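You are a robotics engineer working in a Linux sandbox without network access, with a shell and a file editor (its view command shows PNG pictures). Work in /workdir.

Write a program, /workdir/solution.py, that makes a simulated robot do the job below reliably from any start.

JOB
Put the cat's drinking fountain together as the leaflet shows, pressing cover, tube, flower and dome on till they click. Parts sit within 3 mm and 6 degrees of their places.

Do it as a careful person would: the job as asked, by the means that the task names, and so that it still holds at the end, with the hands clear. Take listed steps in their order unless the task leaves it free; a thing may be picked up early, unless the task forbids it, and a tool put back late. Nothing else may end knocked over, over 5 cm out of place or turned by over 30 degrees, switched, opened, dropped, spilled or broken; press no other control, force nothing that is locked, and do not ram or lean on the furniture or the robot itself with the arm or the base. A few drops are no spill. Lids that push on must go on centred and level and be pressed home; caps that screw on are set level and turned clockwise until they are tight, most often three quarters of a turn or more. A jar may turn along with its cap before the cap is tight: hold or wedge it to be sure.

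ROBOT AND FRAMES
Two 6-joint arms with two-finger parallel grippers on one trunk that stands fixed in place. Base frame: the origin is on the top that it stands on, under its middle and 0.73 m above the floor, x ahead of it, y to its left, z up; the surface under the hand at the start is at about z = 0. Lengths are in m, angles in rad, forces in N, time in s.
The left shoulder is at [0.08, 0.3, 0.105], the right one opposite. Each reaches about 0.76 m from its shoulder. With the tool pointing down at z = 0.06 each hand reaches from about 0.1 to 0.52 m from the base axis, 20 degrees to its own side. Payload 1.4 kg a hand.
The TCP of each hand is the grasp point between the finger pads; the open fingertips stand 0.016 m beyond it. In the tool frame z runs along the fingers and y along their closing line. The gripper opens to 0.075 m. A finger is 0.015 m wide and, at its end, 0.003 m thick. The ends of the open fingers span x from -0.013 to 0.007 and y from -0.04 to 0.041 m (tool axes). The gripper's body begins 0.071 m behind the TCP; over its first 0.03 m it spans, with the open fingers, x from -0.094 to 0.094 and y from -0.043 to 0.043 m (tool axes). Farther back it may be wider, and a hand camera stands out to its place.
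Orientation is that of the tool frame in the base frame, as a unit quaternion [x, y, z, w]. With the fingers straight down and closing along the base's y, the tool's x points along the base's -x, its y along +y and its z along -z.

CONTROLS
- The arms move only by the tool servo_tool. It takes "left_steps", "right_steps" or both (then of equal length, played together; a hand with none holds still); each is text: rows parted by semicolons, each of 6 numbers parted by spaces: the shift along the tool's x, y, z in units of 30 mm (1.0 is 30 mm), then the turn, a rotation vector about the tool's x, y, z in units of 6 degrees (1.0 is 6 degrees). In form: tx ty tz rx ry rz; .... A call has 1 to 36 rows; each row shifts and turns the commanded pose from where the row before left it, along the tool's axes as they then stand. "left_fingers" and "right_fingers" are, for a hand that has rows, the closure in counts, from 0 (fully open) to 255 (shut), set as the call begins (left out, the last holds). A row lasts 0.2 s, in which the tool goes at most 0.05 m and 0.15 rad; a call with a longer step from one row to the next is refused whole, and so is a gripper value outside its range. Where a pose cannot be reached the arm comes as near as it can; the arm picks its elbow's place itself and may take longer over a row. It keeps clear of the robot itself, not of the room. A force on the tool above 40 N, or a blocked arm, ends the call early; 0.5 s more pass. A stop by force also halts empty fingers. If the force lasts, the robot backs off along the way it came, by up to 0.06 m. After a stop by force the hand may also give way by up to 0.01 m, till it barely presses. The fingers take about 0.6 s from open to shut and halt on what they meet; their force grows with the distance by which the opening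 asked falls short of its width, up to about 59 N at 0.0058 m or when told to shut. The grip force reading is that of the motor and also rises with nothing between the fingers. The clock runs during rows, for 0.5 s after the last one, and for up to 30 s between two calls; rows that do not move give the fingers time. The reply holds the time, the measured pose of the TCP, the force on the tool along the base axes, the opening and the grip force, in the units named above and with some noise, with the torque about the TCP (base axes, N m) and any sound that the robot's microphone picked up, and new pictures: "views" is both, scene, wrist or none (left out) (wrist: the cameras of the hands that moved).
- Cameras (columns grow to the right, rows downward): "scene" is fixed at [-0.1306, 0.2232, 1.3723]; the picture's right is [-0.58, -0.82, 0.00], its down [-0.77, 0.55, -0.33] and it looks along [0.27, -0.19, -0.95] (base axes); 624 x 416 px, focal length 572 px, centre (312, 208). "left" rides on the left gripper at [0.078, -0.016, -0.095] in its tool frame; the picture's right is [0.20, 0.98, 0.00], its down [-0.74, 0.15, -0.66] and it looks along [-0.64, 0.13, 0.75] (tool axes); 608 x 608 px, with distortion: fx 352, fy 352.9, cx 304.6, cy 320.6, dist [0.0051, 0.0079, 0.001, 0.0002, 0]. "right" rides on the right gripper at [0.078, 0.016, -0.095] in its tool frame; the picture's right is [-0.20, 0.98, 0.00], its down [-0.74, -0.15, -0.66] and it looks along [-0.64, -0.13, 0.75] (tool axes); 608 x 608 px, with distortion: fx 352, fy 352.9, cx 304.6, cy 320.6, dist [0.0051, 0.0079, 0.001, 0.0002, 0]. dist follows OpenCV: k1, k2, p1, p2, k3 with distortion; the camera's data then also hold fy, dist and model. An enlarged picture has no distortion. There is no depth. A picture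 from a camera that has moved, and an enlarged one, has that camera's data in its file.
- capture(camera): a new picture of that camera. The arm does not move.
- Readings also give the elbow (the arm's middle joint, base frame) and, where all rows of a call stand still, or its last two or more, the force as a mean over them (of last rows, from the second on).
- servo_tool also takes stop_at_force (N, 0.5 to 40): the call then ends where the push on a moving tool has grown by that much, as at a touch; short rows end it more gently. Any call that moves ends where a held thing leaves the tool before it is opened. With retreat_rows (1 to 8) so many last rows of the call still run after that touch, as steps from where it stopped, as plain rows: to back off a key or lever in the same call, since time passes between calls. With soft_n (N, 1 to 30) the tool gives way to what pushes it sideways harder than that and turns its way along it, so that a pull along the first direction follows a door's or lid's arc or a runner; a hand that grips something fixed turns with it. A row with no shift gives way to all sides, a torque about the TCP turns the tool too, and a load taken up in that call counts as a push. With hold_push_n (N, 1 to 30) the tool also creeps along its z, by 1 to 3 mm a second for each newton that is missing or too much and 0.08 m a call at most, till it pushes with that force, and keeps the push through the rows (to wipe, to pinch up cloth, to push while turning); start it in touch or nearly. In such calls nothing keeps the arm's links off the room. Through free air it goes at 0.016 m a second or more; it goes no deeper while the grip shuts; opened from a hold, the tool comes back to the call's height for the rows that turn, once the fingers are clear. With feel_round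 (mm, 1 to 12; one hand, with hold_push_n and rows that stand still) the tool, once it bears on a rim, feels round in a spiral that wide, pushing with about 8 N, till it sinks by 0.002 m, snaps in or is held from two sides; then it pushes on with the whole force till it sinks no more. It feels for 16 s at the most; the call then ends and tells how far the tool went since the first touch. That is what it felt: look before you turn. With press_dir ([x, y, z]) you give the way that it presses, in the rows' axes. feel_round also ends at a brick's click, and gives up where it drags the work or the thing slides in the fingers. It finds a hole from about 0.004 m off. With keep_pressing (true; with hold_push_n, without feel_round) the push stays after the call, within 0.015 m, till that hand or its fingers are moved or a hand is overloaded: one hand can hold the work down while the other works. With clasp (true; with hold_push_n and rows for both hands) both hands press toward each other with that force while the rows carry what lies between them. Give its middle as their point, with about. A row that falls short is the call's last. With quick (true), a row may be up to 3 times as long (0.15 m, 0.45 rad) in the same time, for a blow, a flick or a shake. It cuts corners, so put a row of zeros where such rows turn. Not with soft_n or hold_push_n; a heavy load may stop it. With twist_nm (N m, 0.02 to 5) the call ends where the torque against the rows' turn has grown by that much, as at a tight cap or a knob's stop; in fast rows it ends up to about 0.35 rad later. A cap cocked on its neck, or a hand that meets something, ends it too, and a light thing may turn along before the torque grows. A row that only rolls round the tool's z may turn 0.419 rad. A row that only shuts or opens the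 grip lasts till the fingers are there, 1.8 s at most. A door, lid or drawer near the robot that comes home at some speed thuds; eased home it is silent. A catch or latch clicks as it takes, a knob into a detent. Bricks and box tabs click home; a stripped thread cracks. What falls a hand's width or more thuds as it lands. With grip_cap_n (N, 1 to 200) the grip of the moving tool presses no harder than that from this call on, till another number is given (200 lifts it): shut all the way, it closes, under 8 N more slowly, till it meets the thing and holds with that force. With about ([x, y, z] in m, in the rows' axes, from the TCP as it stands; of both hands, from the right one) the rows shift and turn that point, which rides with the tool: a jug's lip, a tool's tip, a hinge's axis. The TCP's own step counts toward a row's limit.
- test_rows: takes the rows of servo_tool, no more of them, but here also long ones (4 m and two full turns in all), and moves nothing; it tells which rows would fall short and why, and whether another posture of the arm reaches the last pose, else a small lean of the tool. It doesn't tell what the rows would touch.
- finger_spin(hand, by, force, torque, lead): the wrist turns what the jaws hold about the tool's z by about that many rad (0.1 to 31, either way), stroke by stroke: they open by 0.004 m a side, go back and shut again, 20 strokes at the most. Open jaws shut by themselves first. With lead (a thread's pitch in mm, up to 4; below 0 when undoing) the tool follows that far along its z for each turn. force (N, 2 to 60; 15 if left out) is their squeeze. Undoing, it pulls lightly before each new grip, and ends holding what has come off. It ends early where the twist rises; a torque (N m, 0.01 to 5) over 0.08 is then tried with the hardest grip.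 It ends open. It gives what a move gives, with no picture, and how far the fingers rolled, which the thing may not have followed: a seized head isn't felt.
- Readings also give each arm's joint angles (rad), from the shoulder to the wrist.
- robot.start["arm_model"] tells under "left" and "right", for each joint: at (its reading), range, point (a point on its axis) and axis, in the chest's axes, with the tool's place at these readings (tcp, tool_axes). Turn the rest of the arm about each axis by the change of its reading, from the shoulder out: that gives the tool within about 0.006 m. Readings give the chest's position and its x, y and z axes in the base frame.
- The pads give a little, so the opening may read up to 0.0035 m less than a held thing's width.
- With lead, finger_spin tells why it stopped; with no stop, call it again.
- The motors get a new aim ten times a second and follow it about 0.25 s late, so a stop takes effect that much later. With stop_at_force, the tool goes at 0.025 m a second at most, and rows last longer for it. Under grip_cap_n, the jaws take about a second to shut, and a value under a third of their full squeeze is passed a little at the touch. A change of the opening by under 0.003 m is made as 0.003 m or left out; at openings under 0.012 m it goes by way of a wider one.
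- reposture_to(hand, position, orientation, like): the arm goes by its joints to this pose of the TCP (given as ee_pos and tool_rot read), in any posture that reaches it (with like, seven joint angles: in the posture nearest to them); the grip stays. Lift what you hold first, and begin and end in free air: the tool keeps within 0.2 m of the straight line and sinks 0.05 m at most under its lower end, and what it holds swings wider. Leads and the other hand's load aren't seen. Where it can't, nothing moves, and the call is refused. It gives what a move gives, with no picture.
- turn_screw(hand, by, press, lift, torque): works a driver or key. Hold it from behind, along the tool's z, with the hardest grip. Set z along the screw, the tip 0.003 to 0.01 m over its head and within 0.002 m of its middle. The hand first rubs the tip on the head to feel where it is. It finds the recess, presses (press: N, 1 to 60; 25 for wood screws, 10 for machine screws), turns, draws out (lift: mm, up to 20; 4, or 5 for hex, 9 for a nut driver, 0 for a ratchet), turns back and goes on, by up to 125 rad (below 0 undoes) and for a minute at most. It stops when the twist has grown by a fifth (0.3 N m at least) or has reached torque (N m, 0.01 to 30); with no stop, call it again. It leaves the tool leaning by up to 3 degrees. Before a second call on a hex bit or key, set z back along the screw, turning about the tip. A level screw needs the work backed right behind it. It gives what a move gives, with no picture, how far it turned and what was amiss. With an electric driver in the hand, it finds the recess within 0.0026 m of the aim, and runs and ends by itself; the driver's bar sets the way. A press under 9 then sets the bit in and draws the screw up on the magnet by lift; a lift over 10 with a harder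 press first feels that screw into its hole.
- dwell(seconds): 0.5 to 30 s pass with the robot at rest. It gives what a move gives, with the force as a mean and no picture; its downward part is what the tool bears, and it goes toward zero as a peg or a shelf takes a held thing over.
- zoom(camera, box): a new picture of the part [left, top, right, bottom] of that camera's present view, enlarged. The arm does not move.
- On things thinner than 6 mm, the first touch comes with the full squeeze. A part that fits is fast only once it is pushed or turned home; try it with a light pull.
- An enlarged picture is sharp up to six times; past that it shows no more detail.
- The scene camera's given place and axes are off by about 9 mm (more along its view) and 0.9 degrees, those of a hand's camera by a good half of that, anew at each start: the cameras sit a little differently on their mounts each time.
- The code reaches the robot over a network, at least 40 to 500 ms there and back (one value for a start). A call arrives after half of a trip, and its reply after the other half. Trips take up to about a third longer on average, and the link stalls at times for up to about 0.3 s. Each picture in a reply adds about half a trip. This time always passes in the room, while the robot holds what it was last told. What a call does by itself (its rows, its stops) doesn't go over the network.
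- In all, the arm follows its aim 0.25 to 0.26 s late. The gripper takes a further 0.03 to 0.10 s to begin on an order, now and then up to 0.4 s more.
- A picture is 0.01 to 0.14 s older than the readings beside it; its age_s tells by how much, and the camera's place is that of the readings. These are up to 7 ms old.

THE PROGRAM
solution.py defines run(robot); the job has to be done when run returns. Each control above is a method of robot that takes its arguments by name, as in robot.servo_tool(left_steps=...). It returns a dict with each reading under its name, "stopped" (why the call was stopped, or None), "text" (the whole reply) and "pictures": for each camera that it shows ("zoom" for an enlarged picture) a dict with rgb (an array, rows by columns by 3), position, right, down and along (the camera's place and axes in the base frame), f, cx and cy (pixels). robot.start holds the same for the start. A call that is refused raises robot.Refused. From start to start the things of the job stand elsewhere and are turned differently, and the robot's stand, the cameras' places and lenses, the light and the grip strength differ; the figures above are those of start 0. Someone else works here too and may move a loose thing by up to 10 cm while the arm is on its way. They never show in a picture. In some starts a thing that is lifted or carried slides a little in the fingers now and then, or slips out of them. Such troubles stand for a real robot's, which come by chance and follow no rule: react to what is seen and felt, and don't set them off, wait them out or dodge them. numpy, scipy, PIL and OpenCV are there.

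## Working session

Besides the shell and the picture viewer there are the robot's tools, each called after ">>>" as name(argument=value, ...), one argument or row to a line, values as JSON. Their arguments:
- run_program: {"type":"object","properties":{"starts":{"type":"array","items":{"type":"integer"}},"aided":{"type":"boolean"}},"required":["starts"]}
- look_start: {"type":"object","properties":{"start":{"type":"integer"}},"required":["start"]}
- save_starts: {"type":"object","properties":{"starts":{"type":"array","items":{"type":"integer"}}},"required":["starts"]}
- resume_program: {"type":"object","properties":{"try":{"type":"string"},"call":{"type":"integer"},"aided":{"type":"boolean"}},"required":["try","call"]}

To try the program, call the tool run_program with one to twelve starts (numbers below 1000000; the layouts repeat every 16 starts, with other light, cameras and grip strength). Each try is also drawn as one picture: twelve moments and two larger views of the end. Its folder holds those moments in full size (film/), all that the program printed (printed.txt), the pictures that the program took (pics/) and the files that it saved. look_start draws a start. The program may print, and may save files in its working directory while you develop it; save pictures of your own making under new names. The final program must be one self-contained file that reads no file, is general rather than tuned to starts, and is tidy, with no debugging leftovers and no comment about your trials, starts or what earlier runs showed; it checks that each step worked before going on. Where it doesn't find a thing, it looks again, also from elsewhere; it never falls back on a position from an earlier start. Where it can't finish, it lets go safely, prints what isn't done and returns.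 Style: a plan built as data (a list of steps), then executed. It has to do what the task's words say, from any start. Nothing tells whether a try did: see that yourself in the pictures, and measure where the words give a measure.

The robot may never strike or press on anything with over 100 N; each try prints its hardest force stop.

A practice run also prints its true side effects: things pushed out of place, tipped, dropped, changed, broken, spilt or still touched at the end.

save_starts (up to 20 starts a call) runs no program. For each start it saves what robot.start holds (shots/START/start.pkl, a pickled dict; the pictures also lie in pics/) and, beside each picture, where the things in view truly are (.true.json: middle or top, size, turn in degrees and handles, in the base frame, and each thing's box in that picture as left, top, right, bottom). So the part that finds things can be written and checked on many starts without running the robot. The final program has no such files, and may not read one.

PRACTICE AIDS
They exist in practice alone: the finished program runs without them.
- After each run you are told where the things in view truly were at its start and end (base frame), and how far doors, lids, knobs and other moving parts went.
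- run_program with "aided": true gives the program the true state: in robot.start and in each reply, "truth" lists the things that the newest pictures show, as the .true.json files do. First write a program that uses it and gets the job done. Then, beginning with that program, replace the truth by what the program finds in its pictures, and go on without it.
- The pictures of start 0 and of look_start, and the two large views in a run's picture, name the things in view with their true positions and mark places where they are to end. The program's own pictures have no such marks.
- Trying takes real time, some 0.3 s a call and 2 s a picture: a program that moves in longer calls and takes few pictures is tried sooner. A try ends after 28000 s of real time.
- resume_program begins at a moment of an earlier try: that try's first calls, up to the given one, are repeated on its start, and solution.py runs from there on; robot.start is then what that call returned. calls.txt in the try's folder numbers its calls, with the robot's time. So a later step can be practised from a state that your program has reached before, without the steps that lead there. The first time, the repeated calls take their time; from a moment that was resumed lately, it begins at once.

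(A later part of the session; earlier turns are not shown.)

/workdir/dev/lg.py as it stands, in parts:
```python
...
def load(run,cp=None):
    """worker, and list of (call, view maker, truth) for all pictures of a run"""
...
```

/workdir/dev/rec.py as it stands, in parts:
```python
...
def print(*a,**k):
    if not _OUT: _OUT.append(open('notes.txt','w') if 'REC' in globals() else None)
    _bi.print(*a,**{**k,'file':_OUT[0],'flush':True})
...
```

```bash
cd /workdir; ls runs/047_start186 | head; ls runs/047_start186/pics | wc -l; cat dev/t80.py; cmp solution.py final_B.py && echo same
```

```text
calls.txt
film
film.png
pics
printed.txt
solution.py
494
"""montage of the last picture of each visit to the basin: t80.py OUT size RUN..."""
import sys,glob,json,os,numpy as np,cv2
out,size=sys.argv[1],int(sys.argv[2]); rows=[]
for run in sys.argv[3:]:
    s=int(run.split('start')[-1]); ax=np.array([.375,.035 if s%16 in(11,15) else -.015])
    hits=[]
    for j in sorted(glob.glob(run+'/pics/*_zoom.json'),key=lambda p:int(os.path.basename(p).split('_')[0])):
        c=json.load(open(j)); p=np.array(c['position'])
        d=np.array(c['along'])+np.array(c['right'])*(304-c['cx'])/c['f']+np.array(c['down'])*(304-c['cy'])/c['f']
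        t=(ax-p[:2])@d[:2]/(d[:2]@d[:2]); q=p+t*d
        hits.append((j,np.linalg.norm(q[:2]-ax)<.045 and -.02<q[2]<.17 and t>.11))
    ends=[hits[k][0] for k in range(len(hits)) if hits[k][1] and not any(h for _,h in hits[k+1:k+4]) and sum(h for _,h in hits[max(0,k-4):k+1])>2]
    tiles=[]
    for j in ends:
        im=cv2.imread(j[:-4]+'png'); im=np.clip(im*(200/np.percentile(im,97)),0,255).astype(np.uint8)
        im=cv2.resize(im,(size,size),interpolation=cv2.INTER_AREA); cv2.putText(im,'%d:%s'%(s,os.path.basename(j).split('_')[0]),(2,12),0,.4,(0,0,255),1); tiles.append(im)
    print(s,[os.path.basename(j).split('_')[0] for j in ends]); rows.append(tiles)
n=max(map(len,rows))
cv2.imwrite(out,np.vstack([np.hstack(r+[np.zeros((size,size,3),np.uint8)]*(n-len(r))) for r in rows]))
same
```

View /workdir/runs/047_start186/film.png

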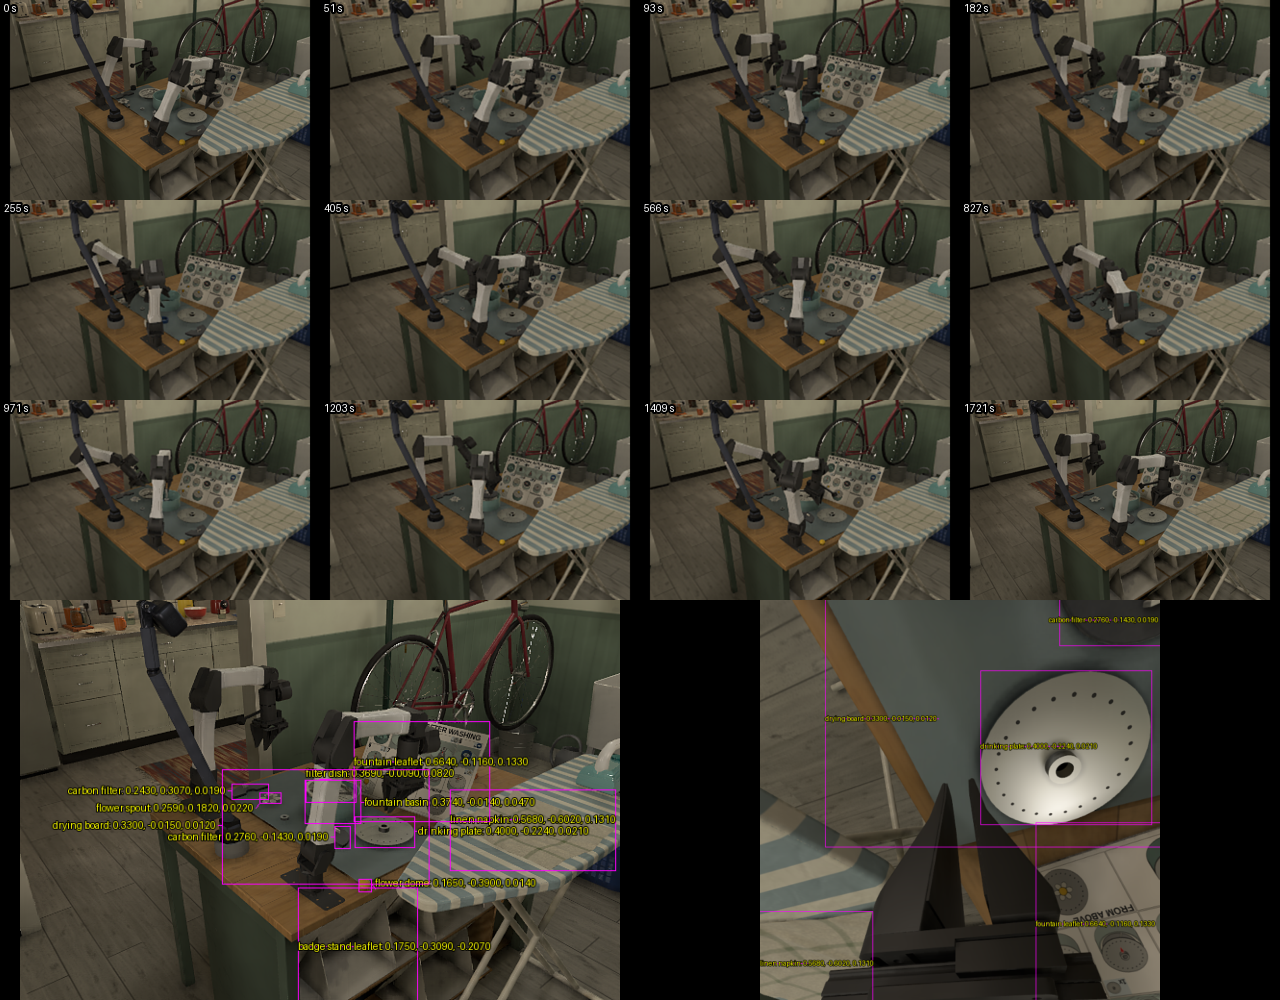

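View /workdir/runs/047_start188/film.png

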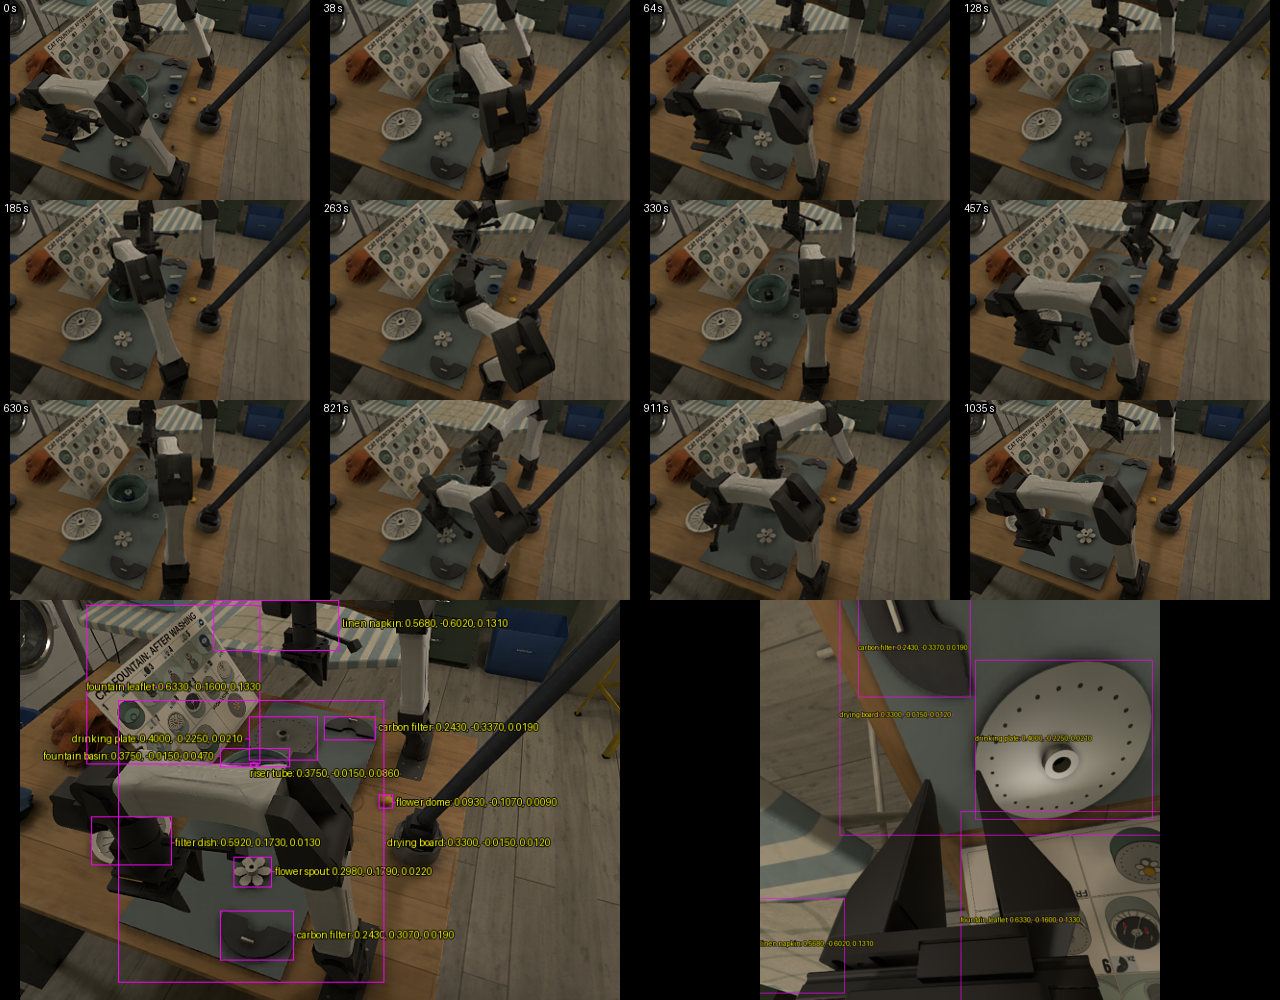

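```bash
cd /workdir; ls -ld --time-style=full-iso runs/047_start* | awk '{print $6,$7,$9}'; python dev/t80.py pics/a.png 200 runs/047_start186; head -c 1500 runs/047_start186/calls.txt; wc runs/047_start186/calls.txt
```

```text
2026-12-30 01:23:33.737999824 runs/047_start184
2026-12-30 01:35:10.473968535 runs/047_start185
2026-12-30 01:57:27.429908493 runs/047_start186
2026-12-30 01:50:04.397928390 runs/047_start187
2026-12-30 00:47:07.770097994 runs/047_start188
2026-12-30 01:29:13.357984572 runs/047_start189
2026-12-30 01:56:10.089911967 runs/047_start190
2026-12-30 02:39:59.129793899 runs/047_start191
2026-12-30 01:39:06.577957931 runs/047_start192
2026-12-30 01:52:27.265921973 runs/047_start193
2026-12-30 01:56:17.213911647 runs/047_start194
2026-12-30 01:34:43.857969730 runs/047_start195
186 ['145', '193', '268', '332', '545', '610', '752', '875', '909']
1 0.2 s capture
2 0.9 s zoom
3 1.6 s capture
4 2.3 s zoom
5 3.1 s test_rows
6 4.8 s servo_tool
7 5.2 s capture
8 5.8 s test_rows
9 9.3 s servo_tool
10 9.7 s capture
11 10.4 s test_rows
12 12.8 s servo_tool
13 13.2 s capture
14 13.8 s test_rows
15 18.5 s servo_tool
16 18.9 s capture
17 19.5 s test_rows
18 24.2 s servo_tool
19 24.6 s capture
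20 25.3 s test_rows
21 31.2 s servo_tool
22 31.5 s capture
23 32.1 s test_rows
24 34.8 s servo_tool
25 35.1 s capture
26 35.8 s test_rows
27 38.4 s servo_tool
28 38.8 s capture
29 39.4 s test_rows
30 43.1 s servo_tool
31 43.5 s capture
32 44.1 s test_rows
33 46.8 s servo_tool
34 47.1 s capture
35 47.8 s test_rows
36 51.3 s servo_tool
37 51.7 s capture
38 52.3 s test_rows
39 57.0 s servo_tool
40 57.3 s capture
41 57.9 s test_rows
42 59.4 s servo_tool
43 59.8 s capture
44 60.4 s test_rows
45 63.8 s servo_tool
46 64.2 s capture
47 64.8 s test_rows
48 67.3 s servo_tool
49 67.7 s capture
50 68.2 s test_rows
51 72.9 s servo_tool
52 73.2 s capture
53 73.8 s test_rows
54 78.5 s servo_tool
55 78.9 s capture
56 79.5 s test_rows
57 85.4 s servo_tool
58 85.7 s capture
59 86.3 s test_rows
60 89.0 s servo_tool
61 89.3 s capture
62 89.9 s test_rows
63 92.7 s servo_tool
64 93.0 s capture
65 93.6 s test_rows
66 97.4 s servo_tool
67 97.8 s capture
68 98.4 s test_rows
69 101.0 s servo_tool
70 101.5 s capture
71 102.0 s test_rows
72 105.5 s servo_tool
73 105.9 s capture
74 106.5 s test_rows
75 111.1 s servo_tool
76 111.5 s capture
77 142.0 s test_rows
78 145.5  861  3444 18408 runs/047_start186/calls.txt
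```

```bash
cd /workdir; cat src/60_handle.py
```

```text
# ---------------------------------------------------------------- picking up and handing over

BACK = frame(-0.04 * Z)                 # from a grasp to where the hand waits before it
PITCH_CHANGES = (0, 3, -3, 6, -6, 10, -10, 15, -15, 22, -22, *range(30, 340, 15))


@dataclass(frozen=True)
class Hold:
    """A way to take a thing: across a width (mm) at a height (mm), best with the tool tipped by
    the pitch (degrees) from straight down the thing's axis."""
    width: float
    height: float
    pitch: float
    squeeze: float = 25         # N; 0 for a soft thing
    spins: tuple = tuple(range(0, 360, 15))
    offset: float = 0           # mm from the thing's axis, along its x
    roll: float = 0             # degrees; at 90 the fingers close on the thing's two ends

    def opening(self, spare):
        return min((self.width + spare) * MM, FULL_GAP)


@lru_cache(None)
def grips(kind, hold, top_known):
    """The poses in the tool's axes in which a thing can be so held, and the drawback of each."""
    shape, found, drawbacks = SHAPES[kind], [], []
    place, blocks = np.array([hold.offset, 0, hold.height]) * MM, hand_blocks(round(hold.width + 1))
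    for change in PITCH_CHANGES:
        tipped = turn(hold.roll * DEG * X) @ turn((180 - hold.pitch - change) * DEG * Y)
        for shallow in 0, 2:
            tips = frame(PAD + shallow * MM * Z)
            poses = [tips @ inverse(frame(place, turn(spin * DEG * Z) @ tipped)) @ flip
                     for flip in shape.flips[:1 if top_known else 2] for spin in hold.spins]
            if distances(blocks, carry(poses[0], shape.skin), 0).min() > -0.5 * MM:
                found += poses
                drawbacks += [min(abs(change), 360 - change, 20) / 25 + 0.3 * shallow] * len(poses)
    return np.reshape(found, (-1, 4, 4)), np.array(drawbacks)


def footing(arm):
    """The pose, in the tool's axes, of the spot on which the load would be stood. If the load
    is held very steeply it is let go a little tipped, so that the hand stays off the board;
    if it is held by its ends it is laid flat."""
    axis, origin, lean = arm.grip[:3, 2], arm.grip[:3, 3], 0 if arm.hold.roll else 33 * DEG
    righting = turn(unit(np.cross(axis, -Z)) * max(angle(axis, -Z) - lean, 0))
    depth = np.min((carry(arm.grip, arm.held.shape.corners) - origin) @ righting @ axis)
    return frame(origin + depth * righting @ axis, righting @ arm.grip[:3, :3])


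@dataclass
class Grasp:
    arm: Arm
    hold: Hold
    grip: np.ndarray
    opening: float
    posture: np.ndarray         # in which the arm waits before the thing
    merit: float
    righting: np.ndarray = field(default_factory=frame)     # how the closing fingers will turn the thing


def ease(linkage, postures):
    """How far postures are from the joints' limits, from 0 (at one) to 1 (well away)."""
    room = np.minimum(postures - linkage.limits[:, 0], linkage.limits[:, 1] - postures)
    return np.clip(room / 0.25, 0, 1).min(-1)


def within_reach(arm, tools, *shifts):
    """For tool poses and each shift of them: the postures, and the least ease (0 if out of reach)."""
    if not len(tools):
        return np.zeros((0, 6)), np.zeros(0)
    postures, reached = arm.true.solve(tools)
    least = ease(arm.true, postures) * reached
    for shift in shifts:
        kept = np.flatnonzero(least)
        moved = tools[kept].copy()
        moved[:, :3, 3] += (np.zeros((len(tools), 3)) + shift)[kept]
        if len(kept):
            others, reached = arm.true.solve(moved, postures[kept])
            least[kept] = np.minimum(least[kept], ease(arm.true, others) * reached)
    return postures, least


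class Handler(Scout):
    """Takes things into the fingers, passes them on and stands them down."""

    def holder(self):
        return next((arm for arm in self.arms if arm.held), None)

    def grasps(self, thing, pose, hold):
        """The ways in which either arm can take a thing at that pose, the best first. A tab that
        is a little tipped may be taken as if it were not, since the fingers will right it."""
        found = list(self.square_grasps(thing, pose, hold))
        if hold.width < 5 and 4 * DEG < angle(pose[:3, 2], Z) < 20 * DEG:
            tab = frame([hold.offset * MM, 0, hold.height * MM])
            righted = shifted(levelled(pose @ tab), 1.5 * MM * Z) @ inverse(tab)
            found += [replace(grasp, merit=grasp.merit - 0.6, righting=inverse(pose) @ righted)
                      for grasp in self.square_grasps(thing, righted, hold)]
        return sorted(found, key=lambda grasp: -grasp.merit)

    def square_grasps(self, thing, pose, hold):
        options, drawbacks = grips(thing.kind, hold, thing.top_known)
        tools = pose @ np.linalg.inv(options)
        kept = tools[:, 2, 2] < -0.55
        tools, options, drawbacks = tools[kept], options[kept], drawbacks[kept]
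        for arm in self.arms:
            ahead = tools[:, :3, 3] - (tools @ BACK)[:, :3, 3]
            hovers, eases = within_reach(arm, tools @ BACK, ahead, ahead + 0.025 * Z)
            merits = eases - drawbacks - 0.3 * (1 + tools[:, 2, 2]) - arm.bad_luck(hovers)
            space = Space(self.room, arm, [thing], alone=True)
            for k in [k for k in np.argsort(-merits) if eases[k]][:250]:
                for spare, ease_of_aim in (16, 0.5), (8, 0.25), (4, -1.5):
                    gaps = space.for_hand(tools[k], hold.opening(spare))
                    if space.least(gaps) > 0.7 * MM:
                        merit = merits[k] + min(gaps.min() / (6 * MM), 1) - (gaps.min() < 0) + ease_of_aim
                        yield Grasp(arm, hold, options[k], hold.opening(spare), hovers[k], merit)
                    if gaps.min() > 5 * MM or space.least(gaps) < -8 * MM:
                        break

    def take(self, thing, grasp):
        """Closes the fingers on a thing, after a last look at it from close by."""
        arm, shape, giver = grasp.arm, thing.shape, grasp.arm.other
        handed = giver.held is thing
        pose = giver.tool @ giver.grip if handed else thing.pose
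        arm.failures.append(grasp.posture)
        arm.set_fingers(grasp.opening)
        tool = pose @ grasp.righting @ inverse(grasp.grip)
        self.travel(arm, grasp.posture, [tool @ frame(0.002 * Z), shifted(tool, 0.025 * Z * (not handed))])
        arm.settle(tool @ BACK, 3 * MM)
        view = arm.look(surround(shape, pose, 8 * MM))
        view.blockers = [body for body in view.blockers if body[0] is not shape]
        doubt = doubt_of(2.2 * MM, min(3 * DEG, 1 * MM / shape.radius), spin_doubt(shape) / 4,
                         pose[:3, :3], Z * shape.height / 2)
        fit = locate([view], shape, pose, doubt, self.room.solids(thing))
        NOTE("take", thing, fit, [view], between(pose, fit.pose))
        if fit.support < 0.4:
            raise Mishap(f"the {thing.kind} is no longer where it was")
        tool = fit.pose @ grasp.righting @ inverse(grasp.grip)
        arm.settle(tool @ frame(-0.016 * Z))
        arm.reach(tool)
        NOTE("reached", between(arm.tool, tool))
        if np.linalg.norm(between(arm.tool, tool)[:3]) < 4.5 * MM:
            arm.close_on(grasp.hold)
        NOTE("gap", arm.gap)
        if abs(arm.gap / MM - grasp.hold.width + 0.5) > 2.6:
            arm.set_fingers(grasp.opening)
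            arm.glide(tool @ BACK)
            raise Mishap(f"the fingers did not close on the {thing.kind}")
        arm.failures.pop()
        arm.take_hold(thing, grasp.hold, grasp.grip)
        if handed:
            giver.held = None
            giver.set_fingers(giver.hold.opening(14))
            with suppress(NoWay):
                giver.glide(giver.tool @ BACK)
        else:
            arm.rise(0.022)
        arm.measure_grip()

    def meetings(self, giver, hold, suits):
        """Postures in which the giver can offer its load, each with the other hand's grasp."""
        taker, thing, random = giver.other, giver.held, np.random.default_rng(0)
        blocks = {block for spare in (0, 6, 12) for block in hand_blocks(round(hold.opening(spare) / MM))}
        skin = np.vstack([hand_skin(round(giver.hold.opening(spare) / MM)) for spare in (0, 14)])
        options, drawbacks = grips(thing.kind, hold, thing.top_known)
        clear = np.array([distances(blocks, carry(grip @ inverse(giver.grip), skin), 5 * MM).min()
                          if suits(taker, grip) else 0 for grip in options])
        options, drawbacks = options[clear > 3 * MM], (drawbacks - clear / (5 * MM))[clear > 3 * MM]
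        if not len(options):
            return
        postures = random.uniform(*(giver.told.limits.T + [[0.15], [-0.15]]), (300000, 6))
        poses = giver.true.pose(postures) @ giver.grip
        kept = np.flatnonzero(np.all(np.abs(poses[:, :3, 3] - [0.27, 0, 0.21]) < [0.08, 0.1, 0.06], 1))
        offers, picks = random.choice(kept, 12000), random.integers(len(options), size=12000)
        tools = poses[offers] @ np.linalg.inv(options)[picks]
        kept = tools[:, :3, 2] @ unit(np.array([0.5, -taker.side, -0.8])) > 0.5
        postures, picks, tools = postures[offers[kept]], picks[kept], tools[kept]
        hovers, eases = within_reach(taker, tools @ BACK, (tools - tools @ BACK)[:, :3, 3])
        merits = (eases + ease(giver.true, postures) - drawbacks[picks] - taker.bad_luck(hovers)
                  - 0.5 * (tools[:, 2, 2] + giver.true.pose(postures)[:, 2, 2]))
        spaces = [Space(self.room, arm, alone=True) for arm in (giver, taker)]
        for k in [k for k in np.argsort(-merits) if eases[k]][:150]:
            apart = np.linalg.norm(giver.bones(postures[k])[:, None] - taker.bones(hovers[k]), axis=2).min()
            clear = min(*spaces[0].for_posture(postures[k]), *spaces[1].for_posture(hovers[k]))
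            if apart > 2 * ARM_RADIUS + 0.05 and clear > 0.02:
                grasp = Grasp(taker, hold, options[picks[k]], hold.opening(12), hovers[k], merits[k])
                yield postures[k], grasp

    def hand_over(self, giver, hold, suits):
        """Passes the load to the other hand, in a grip that suits; tells whether there was a way."""
        for posture, grasp in islice(self.meetings(giver, hold, suits), 0, 40, 4):
            NOTE("meeting", posture.round(2).tolist(), grasp.posture.round(2).tolist(), grasp.merit)
            with suppress(NoWay):
                self.park(grasp.arm)
                self.travel(giver, posture)
                giver.measure_grip()
                self.take(giver.held, grasp)
                return True
        return False

    def free_spots(self, arm):
        """Poses in which the arm can stand its load upright on the board, the handiest first."""
        shape, space = arm.held.shape, Space(self.room, arm, alone=True)
        places = np.mgrid[0.18:0.48:0.02, -0.34:0.35:0.02, BOARD_TOP:1].reshape(3, -1).T
        places = places[np.argsort(np.linalg.norm(places - [0.3, 0.17 * arm.side, 0], axis=1))]
        places = places[space.tree.query(places + Z * 0.01)[0] > min(shape.radius, 0.04) + 0.015]
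        for place in places[:120]:
            poses = np.array([frame(place, turn(spin * DEG * Z)) for spin in range(0, 360, 20)])
            tools = poses @ inverse(footing(arm))
            postures, eases = within_reach(arm, frame(0.03 * Z) @ tools, -0.03 * Z)
            for k in np.argsort(0.2 * np.abs(postures[:, 5]) - eases)[:9]:
                corners = carry(poses[k], shape.corners)
                if (eases[k] > 0.3 and np.all(self.room.floor(corners) > 0)
                        and space.tree.query(corners)[0].min() > 0.015
                        and space.for_hand(tools[k], arm.hold.opening(10)).min() > 0.7 * MM
                        and space.for_posture(postures[k]).min() > 0.012):
                    yield poses[k], postures[k]
                    if shape.fold in (0, 6):
                        break

    def stand_down(self, arm, pose, posture):
        """Stands the load on a free spot."""
        self.travel(arm, posture, [pose @ inverse(footing(arm))])
        arm.measure_grip()
        tool = pose @ inverse(footing(arm))
        arm.settle(shifted(tool, 0.015 * Z), 2 * MM)
        arm.reach(shifted(tool, -0.5 * MM * Z))
        self.release(arm, tool @ arm.grip if arm.hold.roll else pose)

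    def release(self, arm, pose):
        """Lets go of the load, which stands at that pose, and lifts the hand clear."""
        arm.let_go().pose = pose
        arm.set_fingers(arm.hold.opening(8))
        arm.rise(0.02)

    def put_away(self, arm):
        """Stands the load down wherever it can."""
        for spot in islice(self.free_spots(arm), 12):
            with suppress(NoWay):
                return self.stand_down(arm, *spot)
        raise Mishap(f"there is no place for the {arm.held.kind}")
```

View /workdir/pics/a.png

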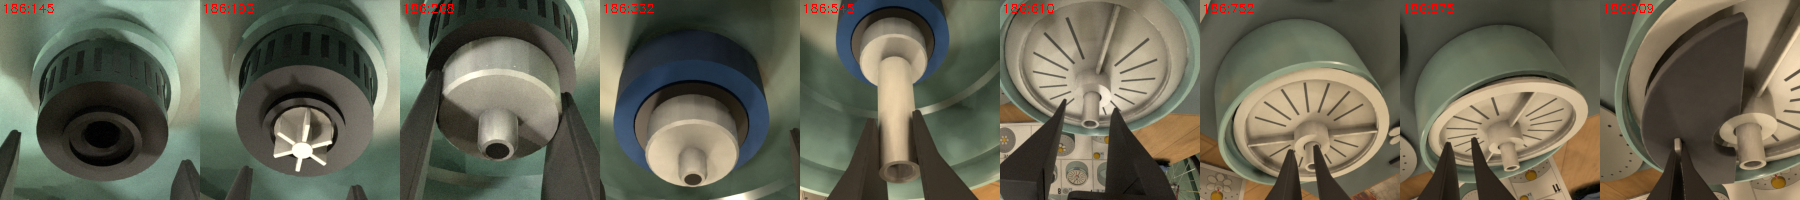

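```bash
cd /workdir; cat > dev/mont.py <<'E'
"""mont.py OUT size cols RUN from to : all pictures with those numbers"""
import sys,glob,os,numpy as np,cv2
out,size,cols,run,a,b=sys.argv[1],int(sys.argv[2]),int(sys.argv[3]),sys.argv[4],int(sys.argv[5]),int(sys.argv[6])
tiles=[]
for p in sorted(glob.glob(run+'/pics/*.png'),key=lambda p:int(os.path.basename(p).split('_')[0])):
    n=int(os.path.basename(p).split('_')[0])
    if a<=n<=b:
        im=cv2.imread(p); im=np.clip(im*(200/np.percentile(im,97)),0,255).astype(np.uint8)
        im=cv2.resize(im,(size,size),interpolation=cv2.INTER_AREA); cv2.putText(im,os.path.basename(p)[:-4],(2,12),0,.45,(0,0,255),1); tiles.append(im)
tiles+=[np.zeros((size,size,3),np.uint8)]*(-len(tiles)%cols)
cv2.imwrite(out,np.vstack([np.hstack(tiles[k:k+cols]) for k in range(0,len(tiles),cols)]))
E
python dev/mont.py pics/b.png 220 7 runs/047_start186 520 640
```

```text
(no output)
```

View /workdir/pics/b.png

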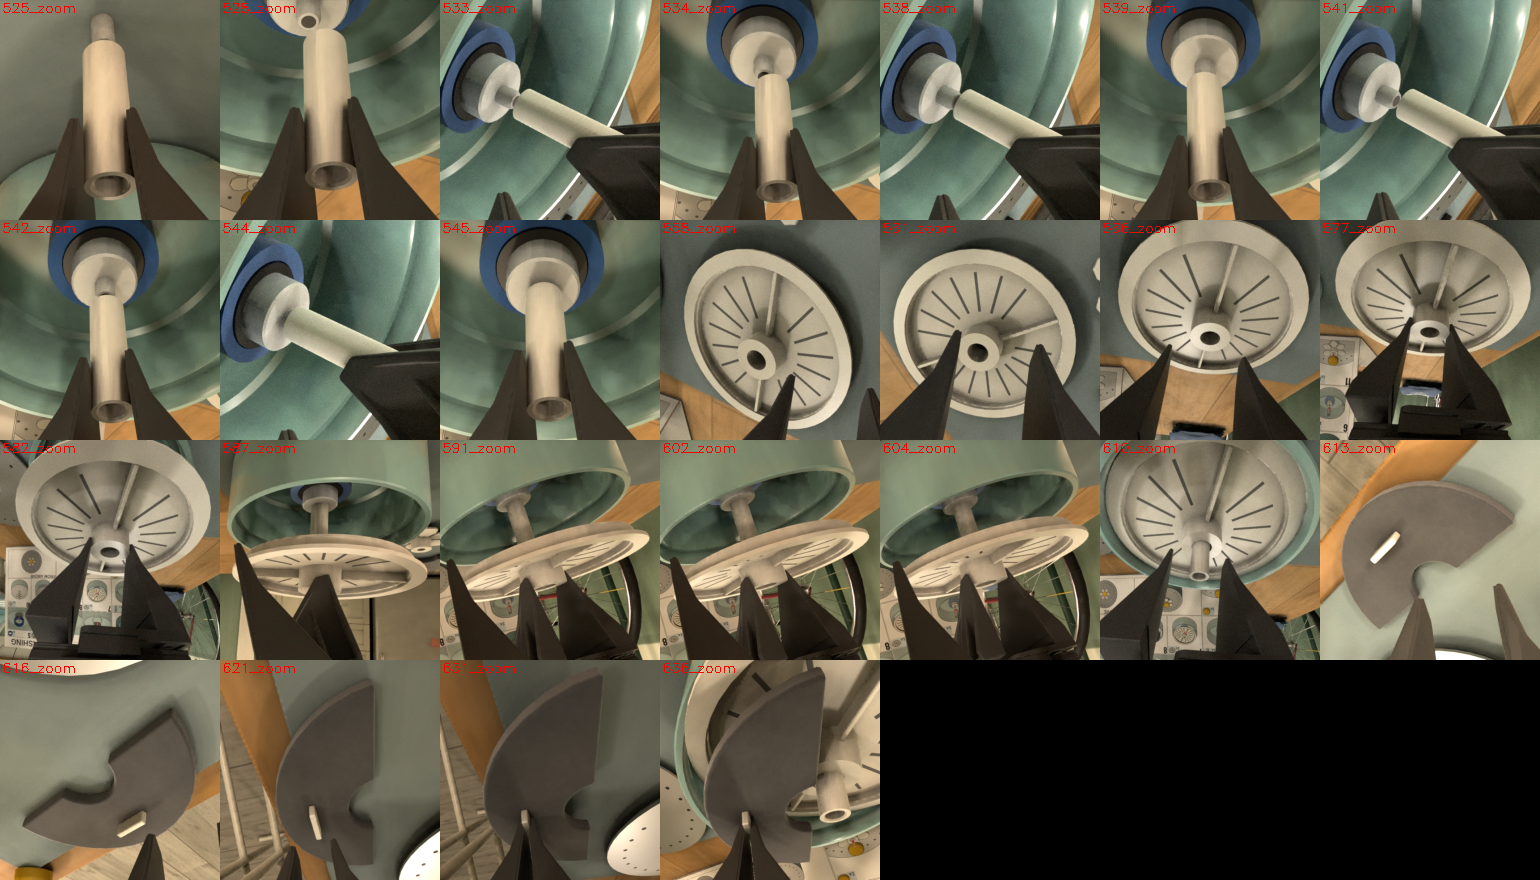

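```bash
cd /workdir; r=runs/047_start186; grep -n -E "zoom|capture" $r/calls.txt | awk '{print NR": "$0}' | sed -n '140,175p' | tr '\n' ';'; echo; ls $r/pics/*.png | awk -F/ '{print $4}' | sort -n | awk '{print NR":"$0}' | sed -n '140,178p' | tr '\n' ' '; ls $r/film; for n in 604 610 613 616 621 631 636; do python -c "
import json,glob
c=json.load(open(glob.glob('$r/pics/${n}_*.json')[0])); print($n,{k:(v if not isinstance(v,list) else [round(x,3) for x in v]) for k,v in c.items() if k in('position','along','time','camera','age_s')})"; done
```

```text
140: 493:493 980.1 s zoom;141: 506:506 1004.0 s zoom;142: 509:509 1008.4 s zoom;143: 514:514 1020.2 s zoom;144: 524:524 1037.8 s zoom;145: 529:529 1050.0 s zoom;146: 534:534 1060.6 s zoom;147: 538:538 1068.1 s zoom;148: 548:548 1093.6 s zoom;149: 550:550 1096.2 s zoom;150: 556:556 1105.4 s zoom;151: 559:559 1111.6 s zoom;152: 562:562 1120.7 s zoom;153: 567:567 1133.2 s zoom;154: 576:576 1149.5 s zoom;155: 581:581 1163.4 s zoom;156: 589:589 1179.3 s zoom;157: 590:590 1180.3 s zoom;158: 591:591 1181.5 s zoom;159: 595:595 1189.0 s zoom;160: 596:596 1190.1 s zoom;161: 597:597 1191.1 s zoom;162: 598:598 1191.9 s zoom;163: 601:601 1195.0 s zoom;164: 604:604 1203.4 s zoom;165: 607:607 1215.3 s zoom;166: 610:610 1218.5 s zoom;167: 613:613 1221.7 s zoom;168: 618:618 1232.0 s zoom;169: 619:619 1233.0 s zoom;170: 620:620 1234.2 s zoom;171: 624:624 1242.0 s zoom;172: 625:625 1242.9 s zoom;173: 626:626 1244.0 s zoom;174: 627:627 1244.8 s zoom;175: 630:630 1248.1 s zoom;
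140:541_zoom.png 141:542_zoom.png 142:544_zoom.png 143:545_zoom.png 144:558_zoom.png 145:561_zoom.png 146:566_zoom.png 147:577_zoom.png 148:582_zoom.png 149:587_zoom.png 150:591_zoom.png 151:602_zoom.png 152:604_zoom.png 153:610_zoom.png 154:613_zoom.png 155:616_zoom.png 156:621_zoom.png 157:631_zoom.png 158:636_zoom.png 159:644_zoom.png 160:645_zoom.png 161:646_zoom.png 162:650_zoom.png 163:651_zoom.png 164:652_zoom.png 165:653_zoom.png 166:656_zoom.png 167:660_zoom.png 168:663_zoom.png 169:666_zoom.png 170:669_zoom.png 171:674_zoom.png 172:675_zoom.png 173:676_zoom.png 174:680_zoom.png 175:681_zoom.png 176:682_zoom.png 177:683_zoom.png 178:686_zoom.png 00_0s.png
01_51s.png
02_93s.png
03_182s.png
04_255s.png
05_405s.png
06_566s.png
07_827s.png
08_971s.png
09_1203s.png
10_1409s.png
11_1721s.png
604 {'position': [0.098, -0.143, 0.192], 'along': [0.982, 0.136, -0.132], 'age_s': 0.029}
610 {'position': [0.265, -0.02, 0.178], 'along': [0.867, -0.011, -0.499], 'age_s': 0.024}
613 {'position': [0.143, -0.413, 0.23], 'along': [0.624, 0.395, -0.674], 'age_s': 0.025}
616 {'position': [0.427, -0.265, 0.188], 'along': [-0.429, -0.689, -0.585], 'age_s': 0.032}
621 {'position': [0.178, -0.378, 0.143], 'along': [0.855, -0.114, -0.506], 'age_s': 0.049}
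631 {'position': [0.191, -0.38, 0.123], 'along': [0.868, -0.112, -0.483], 'age_s': 0.023}
636 {'position': [0.256, -0.025, 0.198], 'along': [0.842, -0.206, -0.498], 'age_s': 0.049}
```

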